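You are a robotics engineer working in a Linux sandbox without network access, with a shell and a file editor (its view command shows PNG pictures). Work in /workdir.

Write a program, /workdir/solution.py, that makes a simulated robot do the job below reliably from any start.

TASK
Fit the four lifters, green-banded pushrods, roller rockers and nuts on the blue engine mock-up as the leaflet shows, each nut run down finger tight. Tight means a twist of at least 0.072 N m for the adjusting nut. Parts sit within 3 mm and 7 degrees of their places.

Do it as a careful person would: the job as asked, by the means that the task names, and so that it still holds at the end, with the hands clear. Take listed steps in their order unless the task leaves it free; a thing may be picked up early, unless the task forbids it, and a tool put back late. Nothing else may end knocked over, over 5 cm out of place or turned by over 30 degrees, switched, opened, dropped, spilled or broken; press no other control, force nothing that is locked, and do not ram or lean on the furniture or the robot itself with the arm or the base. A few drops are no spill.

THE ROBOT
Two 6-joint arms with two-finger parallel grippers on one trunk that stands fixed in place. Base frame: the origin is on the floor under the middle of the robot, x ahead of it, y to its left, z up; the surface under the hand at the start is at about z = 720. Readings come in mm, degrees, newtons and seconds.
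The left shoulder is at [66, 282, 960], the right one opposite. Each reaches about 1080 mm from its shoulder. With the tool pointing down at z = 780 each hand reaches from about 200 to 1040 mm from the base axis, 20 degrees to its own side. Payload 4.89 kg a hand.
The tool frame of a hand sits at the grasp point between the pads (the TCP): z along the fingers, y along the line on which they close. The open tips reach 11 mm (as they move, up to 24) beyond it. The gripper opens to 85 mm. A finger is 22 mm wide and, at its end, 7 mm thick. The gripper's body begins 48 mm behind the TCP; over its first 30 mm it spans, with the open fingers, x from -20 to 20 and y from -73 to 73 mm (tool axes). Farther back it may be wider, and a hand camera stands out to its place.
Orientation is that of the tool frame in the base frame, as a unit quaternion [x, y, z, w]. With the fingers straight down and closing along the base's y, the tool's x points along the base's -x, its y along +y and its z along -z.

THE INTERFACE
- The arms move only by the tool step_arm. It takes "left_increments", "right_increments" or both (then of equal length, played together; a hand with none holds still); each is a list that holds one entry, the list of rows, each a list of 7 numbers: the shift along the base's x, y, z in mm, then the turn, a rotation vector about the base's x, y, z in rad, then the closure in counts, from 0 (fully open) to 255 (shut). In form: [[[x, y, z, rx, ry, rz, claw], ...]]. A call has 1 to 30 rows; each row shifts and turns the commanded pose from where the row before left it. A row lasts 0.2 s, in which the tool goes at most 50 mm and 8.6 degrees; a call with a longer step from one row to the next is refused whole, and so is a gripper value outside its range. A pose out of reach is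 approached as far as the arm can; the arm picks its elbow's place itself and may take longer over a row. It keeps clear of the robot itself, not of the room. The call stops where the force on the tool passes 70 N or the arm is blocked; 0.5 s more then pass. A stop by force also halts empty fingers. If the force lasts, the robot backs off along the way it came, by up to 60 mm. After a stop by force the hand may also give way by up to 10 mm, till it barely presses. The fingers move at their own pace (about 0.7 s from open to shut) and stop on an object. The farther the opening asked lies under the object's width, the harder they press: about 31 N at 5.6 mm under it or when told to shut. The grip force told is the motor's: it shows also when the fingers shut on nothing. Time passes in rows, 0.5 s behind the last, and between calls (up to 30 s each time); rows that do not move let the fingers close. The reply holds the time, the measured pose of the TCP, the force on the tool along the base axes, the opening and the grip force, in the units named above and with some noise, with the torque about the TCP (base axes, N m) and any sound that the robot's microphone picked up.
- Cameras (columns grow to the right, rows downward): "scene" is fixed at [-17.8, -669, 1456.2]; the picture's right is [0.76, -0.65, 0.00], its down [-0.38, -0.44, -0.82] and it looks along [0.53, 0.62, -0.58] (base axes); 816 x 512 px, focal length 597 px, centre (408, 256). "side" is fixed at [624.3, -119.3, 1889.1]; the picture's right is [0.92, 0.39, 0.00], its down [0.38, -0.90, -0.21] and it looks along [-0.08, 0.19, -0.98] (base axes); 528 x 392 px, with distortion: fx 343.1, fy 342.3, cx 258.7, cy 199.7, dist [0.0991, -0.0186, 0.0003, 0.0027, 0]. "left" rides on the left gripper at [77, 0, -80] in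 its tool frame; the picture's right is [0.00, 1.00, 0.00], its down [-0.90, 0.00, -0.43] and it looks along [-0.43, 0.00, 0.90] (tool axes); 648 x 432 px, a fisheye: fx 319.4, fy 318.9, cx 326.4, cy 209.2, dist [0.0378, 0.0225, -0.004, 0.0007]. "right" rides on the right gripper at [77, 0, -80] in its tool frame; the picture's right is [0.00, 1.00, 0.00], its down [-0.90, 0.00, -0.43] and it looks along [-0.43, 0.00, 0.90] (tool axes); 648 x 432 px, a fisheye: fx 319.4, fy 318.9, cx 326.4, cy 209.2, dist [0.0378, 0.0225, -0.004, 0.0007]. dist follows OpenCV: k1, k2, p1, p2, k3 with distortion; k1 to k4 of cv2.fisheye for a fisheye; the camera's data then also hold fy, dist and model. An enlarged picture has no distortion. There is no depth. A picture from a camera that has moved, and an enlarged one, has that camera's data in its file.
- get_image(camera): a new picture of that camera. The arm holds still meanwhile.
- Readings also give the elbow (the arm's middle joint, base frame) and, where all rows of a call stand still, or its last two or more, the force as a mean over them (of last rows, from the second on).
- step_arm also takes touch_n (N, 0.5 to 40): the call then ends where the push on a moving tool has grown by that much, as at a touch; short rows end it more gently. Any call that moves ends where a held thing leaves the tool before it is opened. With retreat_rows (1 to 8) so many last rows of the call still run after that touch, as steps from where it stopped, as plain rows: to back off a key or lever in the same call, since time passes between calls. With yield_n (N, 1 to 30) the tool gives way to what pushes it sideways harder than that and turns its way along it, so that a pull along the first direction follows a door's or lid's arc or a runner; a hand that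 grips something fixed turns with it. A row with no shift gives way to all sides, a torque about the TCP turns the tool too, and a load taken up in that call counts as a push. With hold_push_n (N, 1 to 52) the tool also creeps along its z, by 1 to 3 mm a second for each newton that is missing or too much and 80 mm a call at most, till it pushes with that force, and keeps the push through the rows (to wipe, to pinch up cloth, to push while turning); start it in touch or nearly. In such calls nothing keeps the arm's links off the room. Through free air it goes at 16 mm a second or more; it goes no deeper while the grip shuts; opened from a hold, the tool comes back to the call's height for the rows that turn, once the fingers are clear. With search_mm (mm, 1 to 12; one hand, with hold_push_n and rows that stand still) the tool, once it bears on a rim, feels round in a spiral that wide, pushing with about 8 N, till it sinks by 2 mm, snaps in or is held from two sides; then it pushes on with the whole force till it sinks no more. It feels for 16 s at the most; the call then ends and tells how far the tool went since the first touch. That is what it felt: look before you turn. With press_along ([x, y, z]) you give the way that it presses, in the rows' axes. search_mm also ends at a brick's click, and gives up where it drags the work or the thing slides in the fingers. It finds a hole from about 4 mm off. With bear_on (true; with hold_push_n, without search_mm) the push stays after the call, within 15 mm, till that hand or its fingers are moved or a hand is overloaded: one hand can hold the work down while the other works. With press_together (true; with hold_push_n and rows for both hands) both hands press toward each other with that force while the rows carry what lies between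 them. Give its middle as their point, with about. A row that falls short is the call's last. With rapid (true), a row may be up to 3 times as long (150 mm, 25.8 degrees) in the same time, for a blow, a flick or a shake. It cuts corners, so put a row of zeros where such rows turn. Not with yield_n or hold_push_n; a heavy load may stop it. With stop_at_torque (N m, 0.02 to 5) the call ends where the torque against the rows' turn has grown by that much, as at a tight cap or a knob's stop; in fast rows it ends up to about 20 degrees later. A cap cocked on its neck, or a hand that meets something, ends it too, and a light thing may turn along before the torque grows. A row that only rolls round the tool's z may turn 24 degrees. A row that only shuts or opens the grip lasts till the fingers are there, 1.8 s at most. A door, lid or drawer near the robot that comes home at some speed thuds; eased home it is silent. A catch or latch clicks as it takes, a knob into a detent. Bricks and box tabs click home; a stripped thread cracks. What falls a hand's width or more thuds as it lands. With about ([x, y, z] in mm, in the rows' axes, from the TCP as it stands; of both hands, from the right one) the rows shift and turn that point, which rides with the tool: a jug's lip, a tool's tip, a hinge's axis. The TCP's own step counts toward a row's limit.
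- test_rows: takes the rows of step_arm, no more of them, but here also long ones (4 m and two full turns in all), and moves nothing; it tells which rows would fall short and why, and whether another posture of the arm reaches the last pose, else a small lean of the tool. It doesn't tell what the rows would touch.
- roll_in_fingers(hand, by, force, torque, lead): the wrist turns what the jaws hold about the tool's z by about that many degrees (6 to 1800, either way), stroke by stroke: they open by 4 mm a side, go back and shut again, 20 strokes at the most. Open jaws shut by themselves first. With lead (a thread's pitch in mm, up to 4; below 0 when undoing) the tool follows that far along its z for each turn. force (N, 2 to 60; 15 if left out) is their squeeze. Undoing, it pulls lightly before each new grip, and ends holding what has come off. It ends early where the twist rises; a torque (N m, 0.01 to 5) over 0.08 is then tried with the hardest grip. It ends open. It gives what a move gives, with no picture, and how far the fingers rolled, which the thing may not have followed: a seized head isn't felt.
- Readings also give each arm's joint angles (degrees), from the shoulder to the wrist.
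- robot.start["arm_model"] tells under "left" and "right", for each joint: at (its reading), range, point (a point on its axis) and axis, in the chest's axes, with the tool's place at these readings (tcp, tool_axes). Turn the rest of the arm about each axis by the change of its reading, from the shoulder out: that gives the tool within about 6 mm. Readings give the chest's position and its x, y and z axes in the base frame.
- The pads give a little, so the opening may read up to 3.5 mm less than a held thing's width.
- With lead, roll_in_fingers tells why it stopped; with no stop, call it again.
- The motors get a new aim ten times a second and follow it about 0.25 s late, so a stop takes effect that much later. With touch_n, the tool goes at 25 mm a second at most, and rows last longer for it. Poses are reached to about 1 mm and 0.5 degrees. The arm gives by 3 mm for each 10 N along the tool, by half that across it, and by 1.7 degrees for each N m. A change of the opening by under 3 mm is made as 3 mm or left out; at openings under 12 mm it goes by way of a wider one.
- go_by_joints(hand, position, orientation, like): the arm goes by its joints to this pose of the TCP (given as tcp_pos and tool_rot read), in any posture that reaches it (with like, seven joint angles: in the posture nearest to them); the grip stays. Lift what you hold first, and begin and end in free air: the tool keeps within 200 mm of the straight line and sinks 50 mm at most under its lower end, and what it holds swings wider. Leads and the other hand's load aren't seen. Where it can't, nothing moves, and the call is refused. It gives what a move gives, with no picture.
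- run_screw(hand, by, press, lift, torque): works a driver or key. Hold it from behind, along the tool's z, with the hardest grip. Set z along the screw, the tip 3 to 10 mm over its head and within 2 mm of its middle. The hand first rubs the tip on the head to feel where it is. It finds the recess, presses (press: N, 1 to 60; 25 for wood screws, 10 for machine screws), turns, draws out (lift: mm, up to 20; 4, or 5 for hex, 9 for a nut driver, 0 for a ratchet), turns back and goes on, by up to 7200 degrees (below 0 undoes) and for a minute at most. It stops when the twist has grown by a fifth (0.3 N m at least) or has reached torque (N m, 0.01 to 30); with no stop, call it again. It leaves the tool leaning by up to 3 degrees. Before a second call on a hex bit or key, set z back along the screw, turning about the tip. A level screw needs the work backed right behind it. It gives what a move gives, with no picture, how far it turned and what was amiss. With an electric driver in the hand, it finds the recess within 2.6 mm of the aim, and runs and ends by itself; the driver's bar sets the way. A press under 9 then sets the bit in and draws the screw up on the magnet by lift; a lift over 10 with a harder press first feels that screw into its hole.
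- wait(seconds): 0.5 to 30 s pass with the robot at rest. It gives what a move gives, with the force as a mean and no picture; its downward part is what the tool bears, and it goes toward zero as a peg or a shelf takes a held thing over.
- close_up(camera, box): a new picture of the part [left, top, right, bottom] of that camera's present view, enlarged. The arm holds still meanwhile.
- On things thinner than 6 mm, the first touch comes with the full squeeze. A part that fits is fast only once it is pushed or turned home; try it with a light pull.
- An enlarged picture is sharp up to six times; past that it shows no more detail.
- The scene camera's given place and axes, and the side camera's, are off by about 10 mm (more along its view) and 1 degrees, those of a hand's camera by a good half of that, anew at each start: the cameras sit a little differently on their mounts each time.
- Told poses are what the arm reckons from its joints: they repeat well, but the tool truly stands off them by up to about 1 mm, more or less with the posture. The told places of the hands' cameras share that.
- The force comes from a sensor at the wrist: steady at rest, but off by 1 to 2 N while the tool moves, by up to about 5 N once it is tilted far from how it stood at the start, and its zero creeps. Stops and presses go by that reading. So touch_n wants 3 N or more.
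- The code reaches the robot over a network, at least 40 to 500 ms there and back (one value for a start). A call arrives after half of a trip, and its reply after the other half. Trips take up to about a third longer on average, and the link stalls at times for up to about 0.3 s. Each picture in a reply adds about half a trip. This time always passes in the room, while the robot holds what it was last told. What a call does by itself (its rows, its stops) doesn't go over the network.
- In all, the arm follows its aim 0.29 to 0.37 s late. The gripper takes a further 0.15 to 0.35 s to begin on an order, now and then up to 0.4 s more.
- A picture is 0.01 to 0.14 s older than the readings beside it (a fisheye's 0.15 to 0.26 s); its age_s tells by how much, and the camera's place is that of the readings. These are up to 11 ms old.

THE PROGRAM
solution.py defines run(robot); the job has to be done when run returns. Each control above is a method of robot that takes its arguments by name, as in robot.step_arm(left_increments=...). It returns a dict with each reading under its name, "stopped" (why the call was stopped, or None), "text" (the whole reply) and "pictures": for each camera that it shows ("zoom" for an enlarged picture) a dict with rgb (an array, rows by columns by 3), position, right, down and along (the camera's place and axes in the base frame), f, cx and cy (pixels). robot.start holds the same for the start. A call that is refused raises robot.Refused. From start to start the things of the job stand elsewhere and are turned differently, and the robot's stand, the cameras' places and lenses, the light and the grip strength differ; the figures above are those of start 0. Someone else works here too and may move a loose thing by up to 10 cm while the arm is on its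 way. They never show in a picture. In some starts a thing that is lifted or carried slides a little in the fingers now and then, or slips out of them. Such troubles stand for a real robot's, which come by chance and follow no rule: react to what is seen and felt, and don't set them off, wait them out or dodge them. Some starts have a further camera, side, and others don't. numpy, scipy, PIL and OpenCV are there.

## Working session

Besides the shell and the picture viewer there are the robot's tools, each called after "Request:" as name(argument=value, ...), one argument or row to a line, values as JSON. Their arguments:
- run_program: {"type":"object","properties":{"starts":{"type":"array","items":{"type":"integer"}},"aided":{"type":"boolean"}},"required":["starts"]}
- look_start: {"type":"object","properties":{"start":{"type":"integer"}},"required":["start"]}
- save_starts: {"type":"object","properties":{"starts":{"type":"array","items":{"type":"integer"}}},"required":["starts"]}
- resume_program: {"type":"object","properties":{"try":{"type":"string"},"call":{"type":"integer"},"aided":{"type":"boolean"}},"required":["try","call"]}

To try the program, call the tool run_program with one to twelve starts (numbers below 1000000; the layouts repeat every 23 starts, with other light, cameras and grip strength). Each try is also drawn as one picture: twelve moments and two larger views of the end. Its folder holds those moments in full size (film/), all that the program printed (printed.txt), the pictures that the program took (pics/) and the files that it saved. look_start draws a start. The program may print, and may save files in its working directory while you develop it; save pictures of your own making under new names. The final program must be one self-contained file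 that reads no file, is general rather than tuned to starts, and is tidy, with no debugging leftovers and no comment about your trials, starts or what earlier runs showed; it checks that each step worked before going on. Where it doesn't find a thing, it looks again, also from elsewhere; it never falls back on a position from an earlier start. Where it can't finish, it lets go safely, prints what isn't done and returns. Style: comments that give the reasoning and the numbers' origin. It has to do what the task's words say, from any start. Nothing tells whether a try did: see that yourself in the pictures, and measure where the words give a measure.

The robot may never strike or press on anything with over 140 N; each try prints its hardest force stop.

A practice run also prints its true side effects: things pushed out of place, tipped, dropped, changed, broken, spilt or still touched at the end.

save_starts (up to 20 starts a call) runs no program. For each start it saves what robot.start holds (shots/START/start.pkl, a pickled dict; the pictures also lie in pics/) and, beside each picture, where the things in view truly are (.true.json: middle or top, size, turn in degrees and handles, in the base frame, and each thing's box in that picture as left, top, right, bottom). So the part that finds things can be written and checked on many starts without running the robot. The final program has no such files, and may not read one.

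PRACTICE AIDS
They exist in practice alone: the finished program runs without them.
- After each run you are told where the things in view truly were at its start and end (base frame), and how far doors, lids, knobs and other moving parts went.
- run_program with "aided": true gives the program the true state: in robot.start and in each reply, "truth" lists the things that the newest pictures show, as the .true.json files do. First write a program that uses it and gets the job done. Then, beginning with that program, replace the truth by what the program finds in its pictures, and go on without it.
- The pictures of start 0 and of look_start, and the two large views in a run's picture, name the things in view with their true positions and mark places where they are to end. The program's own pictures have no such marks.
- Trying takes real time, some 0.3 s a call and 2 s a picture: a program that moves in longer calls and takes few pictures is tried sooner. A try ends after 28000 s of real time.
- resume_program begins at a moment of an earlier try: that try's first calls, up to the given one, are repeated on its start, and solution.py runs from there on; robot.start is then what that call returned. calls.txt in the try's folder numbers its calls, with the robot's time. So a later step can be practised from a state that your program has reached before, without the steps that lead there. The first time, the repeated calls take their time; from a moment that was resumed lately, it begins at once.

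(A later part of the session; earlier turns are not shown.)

Request:
run_program(
  starts=[0,1,2,3,4,5,6,7,8,9,10,11],
  aided=true,
)

```text
start 0: the program crashed; ended at 29 s after 13 calls; force stops 0; side effects: none; picture: runs/015_start0/film.png
truly, at the start (base frame, mm): solid lifter middle [396.0, 212.0, 731.0], turned -102.0 degrees; green-banded pushrod middle [620.0, 316.0, 809.0], turned -93.0 degrees; roller rocker middle [611.0, -148.0, 741.0], turned 92.0 degrees; solid lifter middle [362.0, 354.0, 745.0], turned 62.0 degrees; green-banded pushrod middle [615.0, 220.0, 809.0], turned -93.0 degrees; roller rocker middle [480.0, -376.0, 739.0], turned 15.0 degrees; solid lifter middle [586.0, 353.0, 745.0], turned 37.0 degrees; green-banded pushrod middle [685.0, 313.0, 809.0], turned -93.0 degrees; roller rocker middle [706.0, -55.0, 739.0], turned 163.0 degrees; solid lifter middle [439.0, 310.0, 745.0], turned -71.0 degrees; green-banded pushrod middle [682.0, 265.0, 809.0], turned -93.0 degrees; roller rocker middle [713.0, -161.0, 739.0], turned 137.0 degrees; adjusting nut middle [382.0, -144.0, 728.0], turned -13.0 degrees; adjusting nut middle [697.0, -304.0, 728.0], turned -57.0 degrees; adjusting nut middle [416.0, -310.0, 740.0], turned -107.0 degrees; adjusting nut middle [650.0, -342.0, 728.0], turned -44.0 degrees
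truly, at the end (base frame, mm): solid lifter middle [396.0, 212.0, 731.0], turned -102.0 degrees; green-banded pushrod middle [620.0, 316.0, 809.0], turned -93.0 degrees; roller rocker middle [611.0, -148.0, 741.0], turned 92.0 degrees; solid lifter middle [362.0, 354.0, 745.0], turned 62.0 degrees; green-banded pushrod middle [615.0, 220.0, 809.0], turned -93.0 degrees; roller rocker middle [480.0, -376.0, 739.0], turned 15.0 degrees; solid lifter middle [586.0, 353.0, 745.0], turned 37.0 degrees; green-banded pushrod middle [685.0, 313.0, 809.0], turned -93.0 degrees; roller rocker middle [706.0, -55.0, 739.0], turned 163.0 degrees; solid lifter middle [439.0, 310.0, 745.0], turned -71.0 degrees; green-banded pushrod middle [682.0, 265.0, 809.0], turned -93.0 degrees; roller rocker middle [713.0, -161.0, 739.0], turned 137.0 degrees; adjusting nut middle [382.0, -144.0, 728.0], turned -13.0 degrees; adjusting nut middle [697.0, -304.0, 728.0], turned -57.0 degrees; adjusting nut middle [416.0, -310.0, 740.0], turned -107.0 degrees; adjusting nut middle [650.0, -342.0, 728.0], turned -44.0 degrees
solution.py:835: RuntimeWarning: invalid value encountered in scalar divide
  total += np.sqrt(np.maximum(backing, 0) / len(side))
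Traceback (most recent call last):
  File "solution.py", line 1794, in run
    j.find_engine();tag[0]='survey'
    ~~~~~~~~~~~~~^^
  File "solution.py", line 1552, in find_engine
    sightings = [(view, engine_in(view, self.scene.engine)) for view in views]
                        ~~~~~~~~~^^^^^^^^^^^^^^^^^^^^^^^^^
  File "solution.py", line 894, in engine_in
    frame, _ = ENGINE_SHAPE.fit([view], frames)
               ~~~~~~~~~~~~~~~~^^^^^^^^^^^^^^^^
  File "solution.py", line 808, in fit
    best = frames[self.shares(views, frames, screens, 0.7).argmax()]
                  ~~~~~~~~~~~~~~~~~~~~~~~~~~~~~~~~~~~~~~~~~~~~~~~^^
ValueError: attempt to get argmax of an empty sequence

start 1: the program crashed; ended at 25 s after 13 calls; force stops 0; side effects: none; picture: runs/015_start1/film.png
truly, at the start (base frame, mm): solid lifter middle [460.0, -84.0, 745.0], turned -133.0 degrees; green-banded pushrod middle [620.0, 73.0, 809.0], turned -90.0 degrees; roller rocker middle [525.0, -453.0, 751.0], turned 164.0 degrees; solid lifter middle [736.0, -72.0, 745.0], turned -3.0 degrees; green-banded pushrod middle [619.0, -23.0, 809.0], turned -90.0 degrees; roller rocker middle [482.0, -614.0, 739.0], turned 147.0 degrees; solid lifter middle [730.0, 73.0, 745.0], turned -99.0 degrees; green-banded pushrod middle [685.0, 72.0, 809.0], turned -90.0 degrees; roller rocker middle [755.0, -203.0, 739.0], turned 134.0 degrees; solid lifter middle [755.0, 116.0, 745.0], turned -57.0 degrees; green-banded pushrod middle [685.0, 25.0, 809.0], turned -90.0 degrees; roller rocker middle [558.0, -628.0, 739.0], turned 11.0 degrees; adjusting nut middle [464.0, -187.0, 733.0], turned -120.0 degrees; adjusting nut middle [774.0, -353.0, 728.0], turned -29.0 degrees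; adjusting nut middle [735.0, -374.0, 728.0], turned -35.0 degrees; adjusting nut middle [453.0, -227.0, 728.0], turned -2.0 degrees
truly, at the end (base frame, mm): solid lifter middle [460.0, -84.0, 745.0], turned -133.0 degrees; green-banded pushrod middle [620.0, 73.0, 809.0], turned -90.0 degrees; roller rocker middle [525.0, -453.0, 751.0], turned 164.0 degrees; solid lifter middle [736.0, -72.0, 745.0], turned -3.0 degrees; green-banded pushrod middle [619.0, -23.0, 809.0], turned -90.0 degrees; roller rocker middle [482.0, -614.0, 739.0], turned 147.0 degrees; solid lifter middle [730.0, 73.0, 745.0], turned -99.0 degrees; green-banded pushrod middle [685.0, 72.0, 809.0], turned -90.0 degrees; roller rocker middle [755.0, -203.0, 739.0], turned 134.0 degrees; solid lifter middle [755.0, 116.0, 745.0], turned -57.0 degrees; green-banded pushrod middle [685.0, 25.0, 809.0], turned -90.0 degrees; roller rocker middle [558.0, -628.0, 739.0], turned 11.0 degrees; adjusting nut middle [464.0, -187.0, 733.0], turned -120.0 degrees; adjusting nut middle [774.0, -353.0, 728.0], turned -29.0 degrees; adjusting nut middle [735.0, -374.0, 728.0], turned -35.0 degrees; adjusting nut middle [453.0, -227.0, 728.0], turned -2.0 degrees
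solution.py:835: RuntimeWarning: invalid value encountered in scalar divide
  total += np.sqrt(np.maximum(backing, 0) / len(side))
Traceback (most recent call last):
  File "solution.py", line 1794, in run
    j.find_engine();tag[0]='survey'
    ~~~~~~~~~~~~~^^
  File "solution.py", line 1552, in find_engine
    sightings = [(view, engine_in(view, self.scene.engine)) for view in views]
                        ~~~~~~~~~^^^^^^^^^^^^^^^^^^^^^^^^^
  File "solution.py", line 894, in engine_in
    frame, _ = ENGINE_SHAPE.fit([view], frames)
               ~~~~~~~~~~~~~~~~^^^^^^^^^^^^^^^^
  File "solution.py", line 808, in fit
    best = frames[self.shares(views, frames, screens, 0.7).argmax()]
                  ~~~~~~~~~~~~~~~~~~~~~~~~~~~~~~~~~~~~~~~~~~~~~~~^^
ValueError: attempt to get argmax of an empty sequence

start 2: the program crashed; ended at 29 s after 13 calls; force stops 0; side effects: none; picture: runs/015_start2/film.png
truly, at the start (base frame, mm): solid lifter middle [379.0, 148.0, 731.0], turned -94.0 degrees; green-banded pushrod middle [562.0, 324.0, 809.0], turned -90.0 degrees; roller rocker middle [416.0, -145.0, 741.0], turned 76.0 degrees; solid lifter middle [672.0, 214.0, 745.0], turned -145.0 degrees; green-banded pushrod middle [562.0, 228.0, 809.0], turned -90.0 degrees; roller rocker middle [597.0, -297.0, 751.0], turned 175.0 degrees; solid lifter middle [663.0, 272.0, 745.0], turned -156.0 degrees; green-banded pushrod middle [627.0, 324.0, 809.0], turned -90.0 degrees; roller rocker middle [701.0, 22.0, 739.0], turned 133.0 degrees; solid lifter middle [362.0, 312.0, 745.0], turned 13.0 degrees; green-banded pushrod middle [627.0, 276.0, 809.0], turned -90.0 degrees; roller rocker middle [369.0, -79.0, 739.0], turned 28.0 degrees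; adjusting nut middle [702.0, -249.0, 728.0], turned -110.0 degrees; adjusting nut middle [609.0, -120.0, 736.0], turned -112.0 degrees; adjusting nut middle [618.0, -343.0, 728.0], turned -54.0 degrees; adjusting nut middle [632.0, -147.0, 728.0], turned -105.0 degrees
truly, at the end (base frame, mm): solid lifter middle [379.0, 148.0, 731.0], turned -94.0 degrees; green-banded pushrod middle [562.0, 324.0, 809.0], turned -90.0 degrees; roller rocker middle [416.0, -145.0, 741.0], turned 76.0 degrees; solid lifter middle [672.0, 214.0, 745.0], turned -145.0 degrees; green-banded pushrod middle [562.0, 228.0, 809.0], turned -90.0 degrees; roller rocker middle [597.0, -297.0, 751.0], turned 175.0 degrees; solid lifter middle [663.0, 272.0, 745.0], turned -156.0 degrees; green-banded pushrod middle [627.0, 324.0, 809.0], turned -90.0 degrees; roller rocker middle [701.0, 22.0, 739.0], turned 133.0 degrees; solid lifter middle [362.0, 312.0, 745.0], turned 13.0 degrees; green-banded pushrod middle [627.0, 276.0, 809.0], turned -90.0 degrees; roller rocker middle [369.0, -79.0, 739.0], turned 28.0 degrees; adjusting nut middle [702.0, -249.0, 728.0], turned -110.0 degrees; adjusting nut middle [609.0, -120.0, 736.0], turned -112.0 degrees; adjusting nut middle [618.0, -343.0, 728.0], turned -54.0 degrees; adjusting nut middle [632.0, -147.0, 728.0], turned -105.0 degrees
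solution.py:835: RuntimeWarning: invalid value encountered in scalar divide
  total += np.sqrt(np.maximum(backing, 0) / len(side))
Traceback (most recent call last):
  File "solution.py", line 1794, in run
    j.find_engine();tag[0]='survey'
    ~~~~~~~~~~~~~^^
  File "solution.py", line 1552, in find_engine
    sightings = [(view, engine_in(view, self.scene.engine)) for view in views]
                        ~~~~~~~~~^^^^^^^^^^^^^^^^^^^^^^^^^
  File "solution.py", line 894, in engine_in
    frame, _ = ENGINE_SHAPE.fit([view], frames)
               ~~~~~~~~~~~~~~~~^^^^^^^^^^^^^^^^
  File "solution.py", line 808, in fit
    best = frames[self.shares(views, frames, screens, 0.7).argmax()]
                  ~~~~~~~~~~~~~~~~~~~~~~~~~~~~~~~~~~~~~~~~~~~~~~~^^
ValueError: attempt to get argmax of an empty sequence

start 3: the program crashed; ended at 28 s after 13 calls; force stops 0; side effects: none; picture: runs/015_start3/film.png
truly, at the start (base frame, mm): solid lifter middle [724.0, 256.0, 745.0], turned -28.0 degrees; green-banded pushrod middle [612.0, 374.0, 809.0], turned -90.0 degrees; roller rocker middle [731.0, -68.0, 739.0], turned -30.0 degrees; solid lifter middle [424.0, 390.0, 745.0], turned 90.0 degrees; green-banded pushrod middle [612.0, 278.0, 809.0], turned -90.0 degrees; roller rocker middle [495.0, -346.0, 738.0], turned -70.0 degrees; solid lifter middle [462.0, 233.0, 745.0], turned 102.0 degrees; green-banded pushrod middle [677.0, 374.0, 809.0], turned -90.0 degrees; roller rocker middle [748.0, 27.0, 739.0], turned 34.0 degrees; solid lifter middle [543.0, 408.0, 745.0], turned -138.0 degrees; green-banded pushrod middle [677.0, 327.0, 809.0], turned -90.0 degrees; roller rocker middle [783.0, -132.0, 739.0], turned -158.0 degrees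; adjusting nut middle [597.0, -97.0, 732.0], turned 112.0 degrees; adjusting nut middle [413.0, -128.0, 728.0], turned 76.0 degrees; adjusting nut middle [640.0, -110.0, 740.0], turned -61.0 degrees; adjusting nut middle [486.0, -117.0, 740.0], turned -105.0 degrees
truly, at the end (base frame, mm): solid lifter middle [724.0, 256.0, 745.0], turned -28.0 degrees; green-banded pushrod middle [612.0, 374.0, 809.0], turned -90.0 degrees; roller rocker middle [731.0, -68.0, 739.0], turned -30.0 degrees; solid lifter middle [424.0, 390.0, 745.0], turned 90.0 degrees; green-banded pushrod middle [612.0, 278.0, 809.0], turned -90.0 degrees; roller rocker middle [495.0, -346.0, 738.0], turned -70.0 degrees; solid lifter middle [462.0, 233.0, 745.0], turned 102.0 degrees; green-banded pushrod middle [677.0, 374.0, 809.0], turned -90.0 degrees; roller rocker middle [748.0, 27.0, 739.0], turned 34.0 degrees; solid lifter middle [543.0, 408.0, 745.0], turned -138.0 degrees; green-banded pushrod middle [677.0, 327.0, 809.0], turned -90.0 degrees; roller rocker middle [783.0, -132.0, 739.0], turned -158.0 degrees; adjusting nut middle [597.0, -97.0, 732.0], turned 112.0 degrees; adjusting nut middle [413.0, -128.0, 728.0], turned 76.0 degrees; adjusting nut middle [640.0, -110.0, 740.0], turned -61.0 degrees; adjusting nut middle [486.0, -117.0, 740.0], turned -105.0 degrees
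solution.py:835: RuntimeWarning: invalid value encountered in scalar divide
  total += np.sqrt(np.maximum(backing, 0) / len(side))
Traceback (most recent call last):
  File "solution.py", line 1794, in run
    j.find_engine();tag[0]='survey'
    ~~~~~~~~~~~~~^^
  File "solution.py", line 1552, in find_engine
    sightings = [(view, engine_in(view, self.scene.engine)) for view in views]
                        ~~~~~~~~~^^^^^^^^^^^^^^^^^^^^^^^^^
  File "solution.py", line 894, in engine_in
    frame, _ = ENGINE_SHAPE.fit([view], frames)
               ~~~~~~~~~~~~~~~~^^^^^^^^^^^^^^^^
  File "solution.py", line 808, in fit
    best = frames[self.shares(views, frames, screens, 0.7).argmax()]
                  ~~~~~~~~~~~~~~~~~~~~~~~~~~~~~~~~~~~~~~~~~~~~~~~^^
ValueError: attempt to get argmax of an empty sequence

start 4: the program crashed; ended at 27 s after 13 calls; force stops 0; side effects: none; picture: runs/015_start4/film.png
truly, at the start (base frame, mm): solid lifter middle [516.0, 367.0, 745.0], turned -29.0 degrees; green-banded pushrod middle [596.0, 309.0, 809.0], turned -95.0 degrees; roller rocker middle [561.0, -366.0, 739.0], turned 167.0 degrees; solid lifter middle [716.0, 296.0, 745.0], turned -127.0 degrees; green-banded pushrod middle [588.0, 213.0, 809.0], turned -95.0 degrees; roller rocker middle [584.0, -250.0, 751.0], turned 173.0 degrees; solid lifter middle [370.0, 290.0, 745.0], turned -40.0 degrees; green-banded pushrod middle [661.0, 304.0, 809.0], turned -95.0 degrees; roller rocker middle [395.0, -115.0, 739.0], turned -73.0 degrees; solid lifter middle [377.0, 348.0, 745.0], turned -22.0 degrees; green-banded pushrod middle [657.0, 256.0, 809.0], turned -95.0 degrees; roller rocker middle [726.0, -289.0, 733.0], turned 41.0 degrees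; adjusting nut middle [415.0, -49.0, 733.0], turned -96.0 degrees; adjusting nut middle [369.0, -225.0, 728.0], turned -124.0 degrees; adjusting nut middle [525.0, -299.0, 740.0], turned -143.0 degrees; adjusting nut middle [643.0, -352.0, 728.0], turned 87.0 degrees
truly, at the end (base frame, mm): solid lifter middle [516.0, 367.0, 745.0], turned -29.0 degrees; green-banded pushrod middle [596.0, 309.0, 809.0], turned -95.0 degrees; roller rocker middle [561.0, -366.0, 739.0], turned 167.0 degrees; solid lifter middle [716.0, 296.0, 745.0], turned -127.0 degrees; green-banded pushrod middle [588.0, 213.0, 809.0], turned -95.0 degrees; roller rocker middle [584.0, -250.0, 751.0], turned 173.0 degrees; solid lifter middle [370.0, 290.0, 745.0], turned -40.0 degrees; green-banded pushrod middle [661.0, 304.0, 809.0], turned -95.0 degrees; roller rocker middle [395.0, -115.0, 739.0], turned -73.0 degrees; solid lifter middle [377.0, 348.0, 745.0], turned -22.0 degrees; green-banded pushrod middle [657.0, 256.0, 809.0], turned -95.0 degrees; roller rocker middle [726.0, -289.0, 733.0], turned 41.0 degrees; adjusting nut middle [415.0, -49.0, 733.0], turned -96.0 degrees; adjusting nut middle [369.0, -225.0, 728.0], turned -124.0 degrees; adjusting nut middle [525.0, -299.0, 740.0], turned -143.0 degrees; adjusting nut middle [643.0, -352.0, 728.0], turned 87.0 degrees
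solution.py:835: RuntimeWarning: invalid value encountered in scalar divide
  total += np.sqrt(np.maximum(backing, 0) / len(side))
Traceback (most recent call last):
  File "solution.py", line 1794, in run
    j.find_engine();tag[0]='survey'
    ~~~~~~~~~~~~~^^
  File "solution.py", line 1552, in find_engine
    sightings = [(view, engine_in(view, self.scene.engine)) for view in views]
                        ~~~~~~~~~^^^^^^^^^^^^^^^^^^^^^^^^^
  File "solution.py", line 894, in engine_in
    frame, _ = ENGINE_SHAPE.fit([view], frames)
               ~~~~~~~~~~~~~~~~^^^^^^^^^^^^^^^^
  File "solution.py", line 808, in fit
    best = frames[self.shares(views, frames, screens, 0.7).argmax()]
                  ~~~~~~~~~~~~~~~~~~~~~~~~~~~~~~~~~~~~~~~~~~~~~~~^^
ValueError: attempt to get argmax of an empty sequence

start 5: the program crashed; ended at 25 s after 13 calls; force stops 0; side effects: none; picture: runs/015_start5/film.png
truly, at the start (base frame, mm): solid lifter middle [447.0, -171.0, 745.0], turned -108.0 degrees; green-banded pushrod middle [608.0, 183.0, 809.0], turned -91.0 degrees; roller rocker middle [743.0, -314.0, 739.0], turned 46.0 degrees; solid lifter middle [575.0, 36.0, 745.0], turned -150.0 degrees; green-banded pushrod middle [606.0, 86.0, 809.0], turned -91.0 degrees; roller rocker middle [519.0, -355.0, 751.0], turned -81.0 degrees; solid lifter middle [726.0, 139.0, 745.0], turned 109.0 degrees; green-banded pushrod middle [673.0, 181.0, 809.0], turned -91.0 degrees; roller rocker middle [528.0, -293.0, 740.0], turned -16.0 degrees; solid lifter middle [458.0, 8.0, 745.0], turned -71.0 degrees; green-banded pushrod middle [672.0, 133.0, 809.0], turned -91.0 degrees; roller rocker middle [516.0, -517.0, 733.0], turned -180.0 degrees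; adjusting nut middle [449.0, -239.0, 728.0], turned 52.0 degrees; adjusting nut middle [729.0, -205.0, 728.0], turned 171.0 degrees; adjusting nut middle [756.0, -386.0, 728.0], turned 157.0 degrees; adjusting nut middle [419.0, -465.0, 728.0], turned -146.0 degrees
truly, at the end (base frame, mm): solid lifter middle [447.0, -171.0, 745.0], turned -108.0 degrees; green-banded pushrod middle [608.0, 183.0, 809.0], turned -91.0 degrees; roller rocker middle [743.0, -314.0, 739.0], turned 46.0 degrees; solid lifter middle [575.0, 36.0, 745.0], turned -150.0 degrees; green-banded pushrod middle [606.0, 86.0, 809.0], turned -91.0 degrees; roller rocker middle [519.0, -355.0, 751.0], turned -81.0 degrees; solid lifter middle [726.0, 139.0, 745.0], turned 109.0 degrees; green-banded pushrod middle [673.0, 181.0, 809.0], turned -91.0 degrees; roller rocker middle [528.0, -293.0, 740.0], turned -16.0 degrees; solid lifter middle [458.0, 8.0, 745.0], turned -71.0 degrees; green-banded pushrod middle [672.0, 133.0, 809.0], turned -91.0 degrees; roller rocker middle [516.0, -517.0, 733.0], turned -180.0 degrees; adjusting nut middle [449.0, -239.0, 728.0], turned 52.0 degrees; adjusting nut middle [729.0, -205.0, 728.0], turned 171.0 degrees; adjusting nut middle [756.0, -386.0, 728.0], turned 157.0 degrees; adjusting nut middle [419.0, -465.0, 728.0], turned -146.0 degrees
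solution.py:835: RuntimeWarning: invalid value encountered in scalar divide
  total += np.sqrt(np.maximum(backing, 0) / len(side))
Traceback (most recent call last):
  File "solution.py", line 1794, in run
    j.find_engine();tag[0]='survey'
    ~~~~~~~~~~~~~^^
  File "solution.py", line 1552, in find_engine
    sightings = [(view, engine_in(view, self.scene.engine)) for view in views]
                        ~~~~~~~~~^^^^^^^^^^^^^^^^^^^^^^^^^
  File "solution.py", line 894, in engine_in
    frame, _ = ENGINE_SHAPE.fit([view], frames)
               ~~~~~~~~~~~~~~~~^^^^^^^^^^^^^^^^
  File "solution.py", line 808, in fit
    best = frames[self.shares(views, frames, screens, 0.7).argmax()]
                  ~~~~~~~~~~~~~~~~~~~~~~~~~~~~~~~~~~~~~~~~~~~~~~~^^
ValueError: attempt to get argmax of an empty sequence

start 6: the program crashed; ended at 29 s after 13 calls; force stops 0; side effects: none; picture: runs/015_start6/film.png
truly, at the start (base frame, mm): solid lifter middle [769.0, 2.0, 745.0], turned 142.0 degrees; green-banded pushrod middle [612.0, 74.0, 809.0], turned -90.0 degrees; roller rocker middle [415.0, -356.0, 739.0], turned 74.0 degrees; solid lifter middle [729.0, -93.0, 745.0], turned 80.0 degrees; green-banded pushrod middle [612.0, -22.0, 809.0], turned -90.0 degrees; roller rocker middle [541.0, -482.0, 751.0], turned -6.0 degrees; solid lifter middle [598.0, -72.0, 745.0], turned -44.0 degrees; green-banded pushrod middle [677.0, 74.0, 809.0], turned -90.0 degrees; roller rocker middle [493.0, -390.0, 739.0], turned 141.0 degrees; solid lifter middle [424.0, 74.0, 745.0], turned -149.0 degrees; green-banded pushrod middle [677.0, 26.0, 809.0], turned -90.0 degrees; roller rocker middle [732.0, -593.0, 739.0], turned -173.0 degrees;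 adjusting nut middle [561.0, -583.0, 728.0], turned -37.0 degrees; adjusting nut middle [706.0, -379.0, 728.0], turned -22.0 degrees; adjusting nut middle [489.0, -597.0, 728.0], turned -35.0 degrees; adjusting nut middle [734.0, -492.0, 728.0], turned 109.0 degrees
truly, at the end (base frame, mm): solid lifter middle [769.0, 2.0, 745.0], turned 142.0 degrees; green-banded pushrod middle [612.0, 74.0, 809.0], turned -90.0 degrees; roller rocker middle [415.0, -356.0, 739.0], turned 74.0 degrees; solid lifter middle [729.0, -93.0, 745.0], turned 80.0 degrees; green-banded pushrod middle [612.0, -22.0, 809.0], turned -90.0 degrees; roller rocker middle [541.0, -482.0, 751.0], turned -6.0 degrees; solid lifter middle [598.0, -72.0, 745.0], turned -44.0 degrees; green-banded pushrod middle [677.0, 74.0, 809.0], turned -90.0 degrees; roller rocker middle [493.0, -390.0, 739.0], turned 141.0 degrees; solid lifter middle [424.0, 74.0, 745.0], turned -149.0 degrees; green-banded pushrod middle [677.0, 26.0, 809.0], turned -90.0 degrees; roller rocker middle [732.0, -593.0, 739.0], turned -173.0 degrees; adjusting nut middle [561.0, -583.0, 728.0], turned -37.0 degrees; adjusting nut middle [706.0, -379.0, 728.0], turned -22.0 degrees; adjusting nut middle [489.0, -597.0, 728.0], turned -35.0 degrees; adjusting nut middle [734.0, -492.0, 728.0], turned 109.0 degrees
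solution.py:835: RuntimeWarning: invalid value encountered in scalar divide
  total += np.sqrt(np.maximum(backing, 0) / len(side))
Traceback (most recent call last):
  File "solution.py", line 1794, in run
    j.find_engine();tag[0]='survey'
    ~~~~~~~~~~~~~^^
  File "solution.py", line 1552, in find_engine
    sightings = [(view, engine_in(view, self.scene.engine)) for view in views]
                        ~~~~~~~~~^^^^^^^^^^^^^^^^^^^^^^^^^
  File "solution.py", line 894, in engine_in
    frame, _ = ENGINE_SHAPE.fit([view], frames)
               ~~~~~~~~~~~~~~~~^^^^^^^^^^^^^^^^
  File "solution.py", line 808, in fit
    best = frames[self.shares(views, frames, screens, 0.7).argmax()]
                  ~~~~~~~~~~~~~~~~~~~~~~~~~~~~~~~~~~~~~~~~~~~~~~~^^
ValueError: attempt to get argmax of an empty sequence

start 7: the program crashed; ended at 31 s after 13 calls; force stops 0; side effects: none; picture: runs/015_start7/film.png
truly, at the start (base frame, mm): solid lifter middle [846.0, 71.0, 745.0], turned -174.0 degrees; green-banded pushrod middle [704.0, 156.0, 809.0], turned -98.0 degrees; roller rocker middle [733.0, -290.0, 738.0], turned -161.0 degrees; solid lifter middle [709.0, 24.0, 751.0], turned 116.0 degrees; green-banded pushrod middle [691.0, 61.0, 809.0], turned -98.0 degrees; roller rocker middle [836.0, -200.0, 739.0], turned -61.0 degrees; solid lifter middle [674.0, 198.0, 745.0], turned -73.0 degrees; green-banded pushrod middle [768.0, 147.0, 809.0], turned -98.0 degrees; roller rocker middle [833.0, -455.0, 739.0], turned -67.0 degrees; solid lifter middle [561.0, -141.0, 745.0], turned -52.0 degrees; green-banded pushrod middle [761.0, 100.0, 809.0], turned -98.0 degrees; roller rocker middle [830.0, -143.0, 739.0], turned 26.0 degrees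; adjusting nut middle [705.0, -503.0, 728.0], turned 53.0 degrees; adjusting nut middle [553.0, -239.0, 728.0], turned -6.0 degrees; adjusting nut middle [604.0, -472.0, 728.0], turned 92.0 degrees; adjusting nut middle [682.0, -387.0, 740.0], turned -150.0 degrees
truly, at the end (base frame, mm): solid lifter middle [846.0, 71.0, 745.0], turned -174.0 degrees; green-banded pushrod middle [704.0, 156.0, 809.0], turned -98.0 degrees; roller rocker middle [733.0, -290.0, 738.0], turned -161.0 degrees; solid lifter middle [709.0, 24.0, 751.0], turned 116.0 degrees; green-banded pushrod middle [691.0, 61.0, 809.0], turned -98.0 degrees; roller rocker middle [836.0, -200.0, 739.0], turned -61.0 degrees; solid lifter middle [674.0, 198.0, 745.0], turned -73.0 degrees; green-banded pushrod middle [768.0, 147.0, 809.0], turned -98.0 degrees; roller rocker middle [833.0, -455.0, 739.0], turned -67.0 degrees; solid lifter middle [561.0, -141.0, 745.0], turned -52.0 degrees; green-banded pushrod middle [761.0, 100.0, 809.0], turned -98.0 degrees; roller rocker middle [830.0, -143.0, 739.0], turned 26.0 degrees; adjusting nut middle [705.0, -503.0, 728.0], turned 53.0 degrees; adjusting nut middle [553.0, -239.0, 728.0], turned -6.0 degrees; adjusting nut middle [604.0, -472.0, 728.0], turned 92.0 degrees; adjusting nut middle [682.0, -387.0, 740.0], turned -150.0 degrees
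solution.py:835: RuntimeWarning: invalid value encountered in scalar divide
  total += np.sqrt(np.maximum(backing, 0) / len(side))
Traceback (most recent call last):
  File "solution.py", line 1794, in run
    j.find_engine();tag[0]='survey'
    ~~~~~~~~~~~~~^^
  File "solution.py", line 1552, in find_engine
    sightings = [(view, engine_in(view, self.scene.engine)) for view in views]
                        ~~~~~~~~~^^^^^^^^^^^^^^^^^^^^^^^^^
  File "solution.py", line 894, in engine_in
    frame, _ = ENGINE_SHAPE.fit([view], frames)
               ~~~~~~~~~~~~~~~~^^^^^^^^^^^^^^^^
  File "solution.py", line 808, in fit
    best = frames[self.shares(views, frames, screens, 0.7).argmax()]
                  ~~~~~~~~~~~~~~~~~~~~~~~~~~~~~~~~~~~~~~~~~~~~~~~^^
ValueError: attempt to get argmax of an empty sequence

start 8: the program crashed; ended at 23 s after 13 calls; force stops 0; side effects: none; picture: runs/015_start8/film.png
truly, at the start (base frame, mm): solid lifter middle [775.0, 198.0, 745.0], turned 93.0 degrees; green-banded pushrod middle [684.0, 252.0, 809.0], turned -100.0 degrees; roller rocker middle [511.0, -448.0, 733.0], turned 2.0 degrees; solid lifter middle [490.0, 246.0, 745.0], turned 139.0 degrees; green-banded pushrod middle [667.0, 157.0, 809.0], turned -100.0 degrees; roller rocker middle [570.0, -409.0, 733.0], turned 140.0 degrees; solid lifter middle [504.0, 55.0, 745.0], turned 102.0 degrees; green-banded pushrod middle [748.0, 240.0, 809.0], turned -100.0 degrees; roller rocker middle [625.0, -456.0, 739.0], turned 12.0 degrees; solid lifter middle [813.0, 272.0, 745.0], turned 71.0 degrees; green-banded pushrod middle [739.0, 193.0, 809.0], turned -100.0 degrees; roller rocker middle [579.0, -203.0, 739.0], turned -24.0 degrees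; adjusting nut middle [462.0, -27.0, 728.0], turned -169.0 degrees; adjusting nut middle [503.0, -112.0, 728.0], turned -89.0 degrees; adjusting nut middle [801.0, -344.0, 728.0], turned -35.0 degrees; adjusting nut middle [499.0, -77.0, 728.0], turned 18.0 degrees
truly, at the end (base frame, mm): solid lifter middle [775.0, 198.0, 745.0], turned 93.0 degrees; green-banded pushrod middle [684.0, 252.0, 809.0], turned -100.0 degrees; roller rocker middle [511.0, -448.0, 733.0], turned 2.0 degrees; solid lifter middle [490.0, 246.0, 745.0], turned 139.0 degrees; green-banded pushrod middle [667.0, 157.0, 809.0], turned -100.0 degrees; roller rocker middle [570.0, -409.0, 733.0], turned 140.0 degrees; solid lifter middle [504.0, 55.0, 745.0], turned 102.0 degrees; green-banded pushrod middle [748.0, 240.0, 809.0], turned -100.0 degrees; roller rocker middle [625.0, -456.0, 739.0], turned 12.0 degrees; solid lifter middle [813.0, 272.0, 745.0], turned 71.0 degrees; green-banded pushrod middle [739.0, 193.0, 809.0], turned -100.0 degrees; roller rocker middle [579.0, -203.0, 739.0], turned -24.0 degrees; adjusting nut middle [462.0, -27.0, 728.0], turned -169.0 degrees; adjusting nut middle [503.0, -112.0, 728.0], turned -89.0 degrees; adjusting nut middle [801.0, -344.0, 728.0], turned -35.0 degrees; adjusting nut middle [499.0, -77.0, 728.0], turned 18.0 degrees
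solution.py:835: RuntimeWarning: invalid value encountered in scalar divide
  total += np.sqrt(np.maximum(backing, 0) / len(side))
Traceback (most recent call last):
  File "solution.py", line 1794, in run
    j.find_engine();tag[0]='survey'
    ~~~~~~~~~~~~~^^
  File "solution.py", line 1552, in find_engine
    sightings = [(view, engine_in(view, self.scene.engine)) for view in views]
                        ~~~~~~~~~^^^^^^^^^^^^^^^^^^^^^^^^^
  File "solution.py", line 894, in engine_in
    frame, _ = ENGINE_SHAPE.fit([view], frames)
               ~~~~~~~~~~~~~~~~^^^^^^^^^^^^^^^^
  File "solution.py", line 808, in fit
    best = frames[self.shares(views, frames, screens, 0.7).argmax()]
                  ~~~~~~~~~~~~~~~~~~~~~~~~~~~~~~~~~~~~~~~~~~~~~~~^^
ValueError: attempt to get argmax of an empty sequence

start 9: the program crashed; ended at 30 s after 13 calls; force stops 0; side effects: none; picture: runs/015_start9/film.png
truly, at the start (base frame, mm): solid lifter middle [659.0, 203.0, 750.0], turned 178.0 degrees; green-banded pushrod middle [519.0, 249.0, 809.0], turned -46.0 degrees; roller rocker middle [850.0, 173.0, 737.0], turned -63.0 degrees; solid lifter middle [647.0, -100.0, 731.0], turned -41.0 degrees; green-banded pushrod middle [586.0, 181.0, 809.0], turned -46.0 degrees; roller rocker middle [878.0, -214.0, 751.0], turned -46.0 degrees; solid lifter middle [617.0, 351.0, 745.0], turned 62.0 degrees; green-banded pushrod middle [566.0, 295.0, 809.0], turned -46.0 degrees; roller rocker middle [866.0, -47.0, 741.0], turned 136.0 degrees; solid lifter middle [693.0, 325.0, 745.0], turned 121.0 degrees; green-banded pushrod middle [599.0, 261.0, 809.0], turned -46.0 degrees; roller rocker middle [947.0, 13.0, 739.0], turned -86.0 degrees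; adjusting nut middle [664.0, -132.0, 728.0], turned -71.0 degrees; adjusting nut middle [885.0, -126.0, 740.0], turned -169.0 degrees; adjusting nut middle [1027.0, -55.0, 728.0], turned -7.0 degrees; adjusting nut middle [757.0, -131.0, 736.0], turned 11.0 degrees
truly, at the end (base frame, mm): solid lifter middle [659.0, 203.0, 750.0], turned 178.0 degrees; green-banded pushrod middle [519.0, 249.0, 809.0], turned -46.0 degrees; roller rocker middle [850.0, 173.0, 737.0], turned -63.0 degrees; solid lifter middle [647.0, -100.0, 731.0], turned -41.0 degrees; green-banded pushrod middle [586.0, 181.0, 809.0], turned -46.0 degrees; roller rocker middle [878.0, -214.0, 751.0], turned -46.0 degrees; solid lifter middle [617.0, 351.0, 745.0], turned 62.0 degrees; green-banded pushrod middle [566.0, 295.0, 809.0], turned -46.0 degrees; roller rocker middle [866.0, -47.0, 741.0], turned 136.0 degrees; solid lifter middle [693.0, 325.0, 745.0], turned 121.0 degrees; green-banded pushrod middle [599.0, 261.0, 809.0], turned -46.0 degrees; roller rocker middle [947.0, 13.0, 739.0], turned -86.0 degrees; adjusting nut middle [664.0, -132.0, 728.0], turned -71.0 degrees; adjusting nut middle [885.0, -126.0, 740.0], turned -169.0 degrees; adjusting nut middle [1027.0, -55.0, 728.0], turned -7.0 degrees; adjusting nut middle [757.0, -131.0, 736.0], turned 11.0 degrees
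solution.py:835: RuntimeWarning: invalid value encountered in scalar divide
  total += np.sqrt(np.maximum(backing, 0) / len(side))
Traceback (most recent call last):
  File "solution.py", line 1794, in run
    j.find_engine();tag[0]='survey'
    ~~~~~~~~~~~~~^^
  File "solution.py", line 1552, in find_engine
    sightings = [(view, engine_in(view, self.scene.engine)) for view in views]
                        ~~~~~~~~~^^^^^^^^^^^^^^^^^^^^^^^^^
  File "solution.py", line 894, in engine_in
    frame, _ = ENGINE_SHAPE.fit([view], frames)
               ~~~~~~~~~~~~~~~~^^^^^^^^^^^^^^^^
  File "solution.py", line 808, in fit
    best = frames[self.shares(views, frames, screens, 0.7).argmax()]
                  ~~~~~~~~~~~~~~~~~~~~~~~~~~~~~~~~~~~~~~~~~~~~~~~^^
ValueError: attempt to get argmax of an empty sequence

start 10: the program crashed; ended at 26 s after 13 calls; force stops 0; side effects: none; picture: runs/015_start10/film.png
truly, at the start (base frame, mm): solid lifter middle [581.0, -76.0, 737.0], turned -35.0 degrees; green-banded pushrod middle [612.0, 74.0, 809.0], turned -90.0 degrees; roller rocker middle [757.0, -405.0, 739.0], turned 3.0 degrees; solid lifter middle [720.0, 59.0, 745.0], turned 22.0 degrees; green-banded pushrod middle [612.0, -22.0, 809.0], turned -90.0 degrees; roller rocker middle [633.0, -461.0, 755.0], turned -115.0 degrees; solid lifter middle [463.0, -77.0, 745.0], turned -19.0 degrees; green-banded pushrod middle [677.0, 74.0, 809.0], turned -90.0 degrees; roller rocker middle [737.0, -351.0, 733.0], turned 22.0 degrees; solid lifter middle [742.0, 14.0, 745.0], turned -101.0 degrees; green-banded pushrod middle [677.0, 26.0, 809.0], turned -90.0 degrees; roller rocker middle [451.0, -574.0, 739.0], turned -173.0 degrees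; adjusting nut middle [417.0, -234.0, 728.0], turned -110.0 degrees; adjusting nut middle [652.0, -613.0, 728.0], turned 41.0 degrees; adjusting nut middle [759.0, -462.0, 728.0], turned 11.0 degrees; adjusting nut middle [703.0, -590.0, 728.0], turned 9.0 degrees
truly, at the end (base frame, mm): solid lifter middle [581.0, -76.0, 737.0], turned -35.0 degrees; green-banded pushrod middle [612.0, 74.0, 809.0], turned -90.0 degrees; roller rocker middle [757.0, -405.0, 739.0], turned 3.0 degrees; solid lifter middle [720.0, 59.0, 745.0], turned 22.0 degrees; green-banded pushrod middle [612.0, -22.0, 809.0], turned -90.0 degrees; roller rocker middle [633.0, -461.0, 755.0], turned -115.0 degrees; solid lifter middle [463.0, -77.0, 745.0], turned -19.0 degrees; green-banded pushrod middle [677.0, 74.0, 809.0], turned -90.0 degrees; roller rocker middle [737.0, -351.0, 733.0], turned 22.0 degrees; solid lifter middle [742.0, 14.0, 745.0], turned -101.0 degrees; green-banded pushrod middle [677.0, 26.0, 809.0], turned -90.0 degrees; roller rocker middle [451.0, -574.0, 739.0], turned -173.0 degrees; adjusting nut middle [417.0, -234.0, 728.0], turned -110.0 degrees; adjusting nut middle [652.0, -613.0, 728.0], turned 41.0 degrees; adjusting nut middle [759.0, -462.0, 728.0], turned 11.0 degrees; adjusting nut middle [703.0, -590.0, 728.0], turned 9.0 degrees
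solution.py:835: RuntimeWarning: invalid value encountered in scalar divide
  total += np.sqrt(np.maximum(backing, 0) / len(side))
Traceback (most recent call last):
  File "solution.py", line 1794, in run
    j.find_engine();tag[0]='survey'
    ~~~~~~~~~~~~~^^
  File "solution.py", line 1552, in find_engine
    sightings = [(view, engine_in(view, self.scene.engine)) for view in views]
                        ~~~~~~~~~^^^^^^^^^^^^^^^^^^^^^^^^^
  File "solution.py", line 894, in engine_in
    frame, _ = ENGINE_SHAPE.fit([view], frames)
               ~~~~~~~~~~~~~~~~^^^^^^^^^^^^^^^^
  File "solution.py", line 808, in fit
    best = frames[self.shares(views, frames, screens, 0.7).argmax()]
                  ~~~~~~~~~~~~~~~~~~~~~~~~~~~~~~~~~~~~~~~~~~~~~~~^^
ValueError: attempt to get argmax of an empty sequence

start 11: the program crashed; ended at 28 s after 13 calls; force stops 0; side effects: none; picture: runs/015_start11/film.png
truly, at the start (base frame, mm): solid lifter middle [670.0, 397.0, 745.0], turned 129.0 degrees; green-banded pushrod middle [546.0, 439.0, 809.0], turned -89.0 degrees; roller rocker middle [423.0, -264.0, 739.0], turned 97.0 degrees; solid lifter middle [458.0, 281.0, 745.0], turned 51.0 degrees; green-banded pushrod middle [547.0, 343.0, 809.0], turned -89.0 degrees; roller rocker middle [634.0, -254.0, 739.0], turned 120.0 degrees; solid lifter middle [376.0, 181.0, 745.0], turned 178.0 degrees; green-banded pushrod middle [611.0, 440.0, 809.0], turned -89.0 degrees; roller rocker middle [732.0, 87.0, 739.0], turned -150.0 degrees; solid lifter middle [715.0, 201.0, 745.0], turned 76.0 degrees; green-banded pushrod middle [611.0, 392.0, 809.0], turned -89.0 degrees; roller rocker middle [709.0, -88.0, 739.0], turned 99.0 degrees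; adjusting nut middle [379.0, 118.0, 728.0], turned 64.0 degrees; adjusting nut middle [425.0, -33.0, 728.0], turned -91.0 degrees; adjusting nut middle [464.0, -36.0, 738.0], turned -153.0 degrees; adjusting nut middle [396.0, -114.0, 737.0], turned -117.0 degrees
truly, at the end (base frame, mm): solid lifter middle [670.0, 397.0, 745.0], turned 129.0 degrees; green-banded pushrod middle [546.0, 439.0, 809.0], turned -89.0 degrees; roller rocker middle [423.0, -264.0, 739.0], turned 97.0 degrees; solid lifter middle [458.0, 281.0, 745.0], turned 51.0 degrees; green-banded pushrod middle [547.0, 343.0, 809.0], turned -89.0 degrees; roller rocker middle [634.0, -254.0, 739.0], turned 120.0 degrees; solid lifter middle [376.0, 181.0, 745.0], turned 178.0 degrees; green-banded pushrod middle [611.0, 440.0, 809.0], turned -89.0 degrees; roller rocker middle [732.0, 87.0, 739.0], turned -150.0 degrees; solid lifter middle [715.0, 201.0, 745.0], turned 76.0 degrees; green-banded pushrod middle [611.0, 392.0, 809.0], turned -89.0 degrees; roller rocker middle [709.0, -88.0, 739.0], turned 99.0 degrees; adjusting nut middle [379.0, 118.0, 728.0], turned 64.0 degrees; adjusting nut middle [425.0, -33.0, 728.0], turned -91.0 degrees; adjusting nut middle [464.0, -36.0, 738.0], turned -153.0 degrees; adjusting nut middle [396.0, -114.0, 737.0], turned -117.0 degrees
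solution.py:835: RuntimeWarning: invalid value encountered in scalar divide
  total += np.sqrt(np.maximum(backing, 0) / len(side))
Traceback (most recent call last):
  File "solution.py", line 1794, in run
    j.find_engine();tag[0]='survey'
    ~~~~~~~~~~~~~^^
  File "solution.py", line 1552, in find_engine
    sightings = [(view, engine_in(view, self.scene.engine)) for view in views]
                        ~~~~~~~~~^^^^^^^^^^^^^^^^^^^^^^^^^
  File "solution.py", line 894, in engine_in
    frame, _ = ENGINE_SHAPE.fit([view], frames)
               ~~~~~~~~~~~~~~~~^^^^^^^^^^^^^^^^
  File "solution.py", line 808, in fit
    best = frames[self.shares(views, frames, screens, 0.7).argmax()]
                  ~~~~~~~~~~~~~~~~~~~~~~~~~~~~~~~~~~~~~~~~~~~~~~~^^
ValueError: attempt to get argmax of an empty sequence
```

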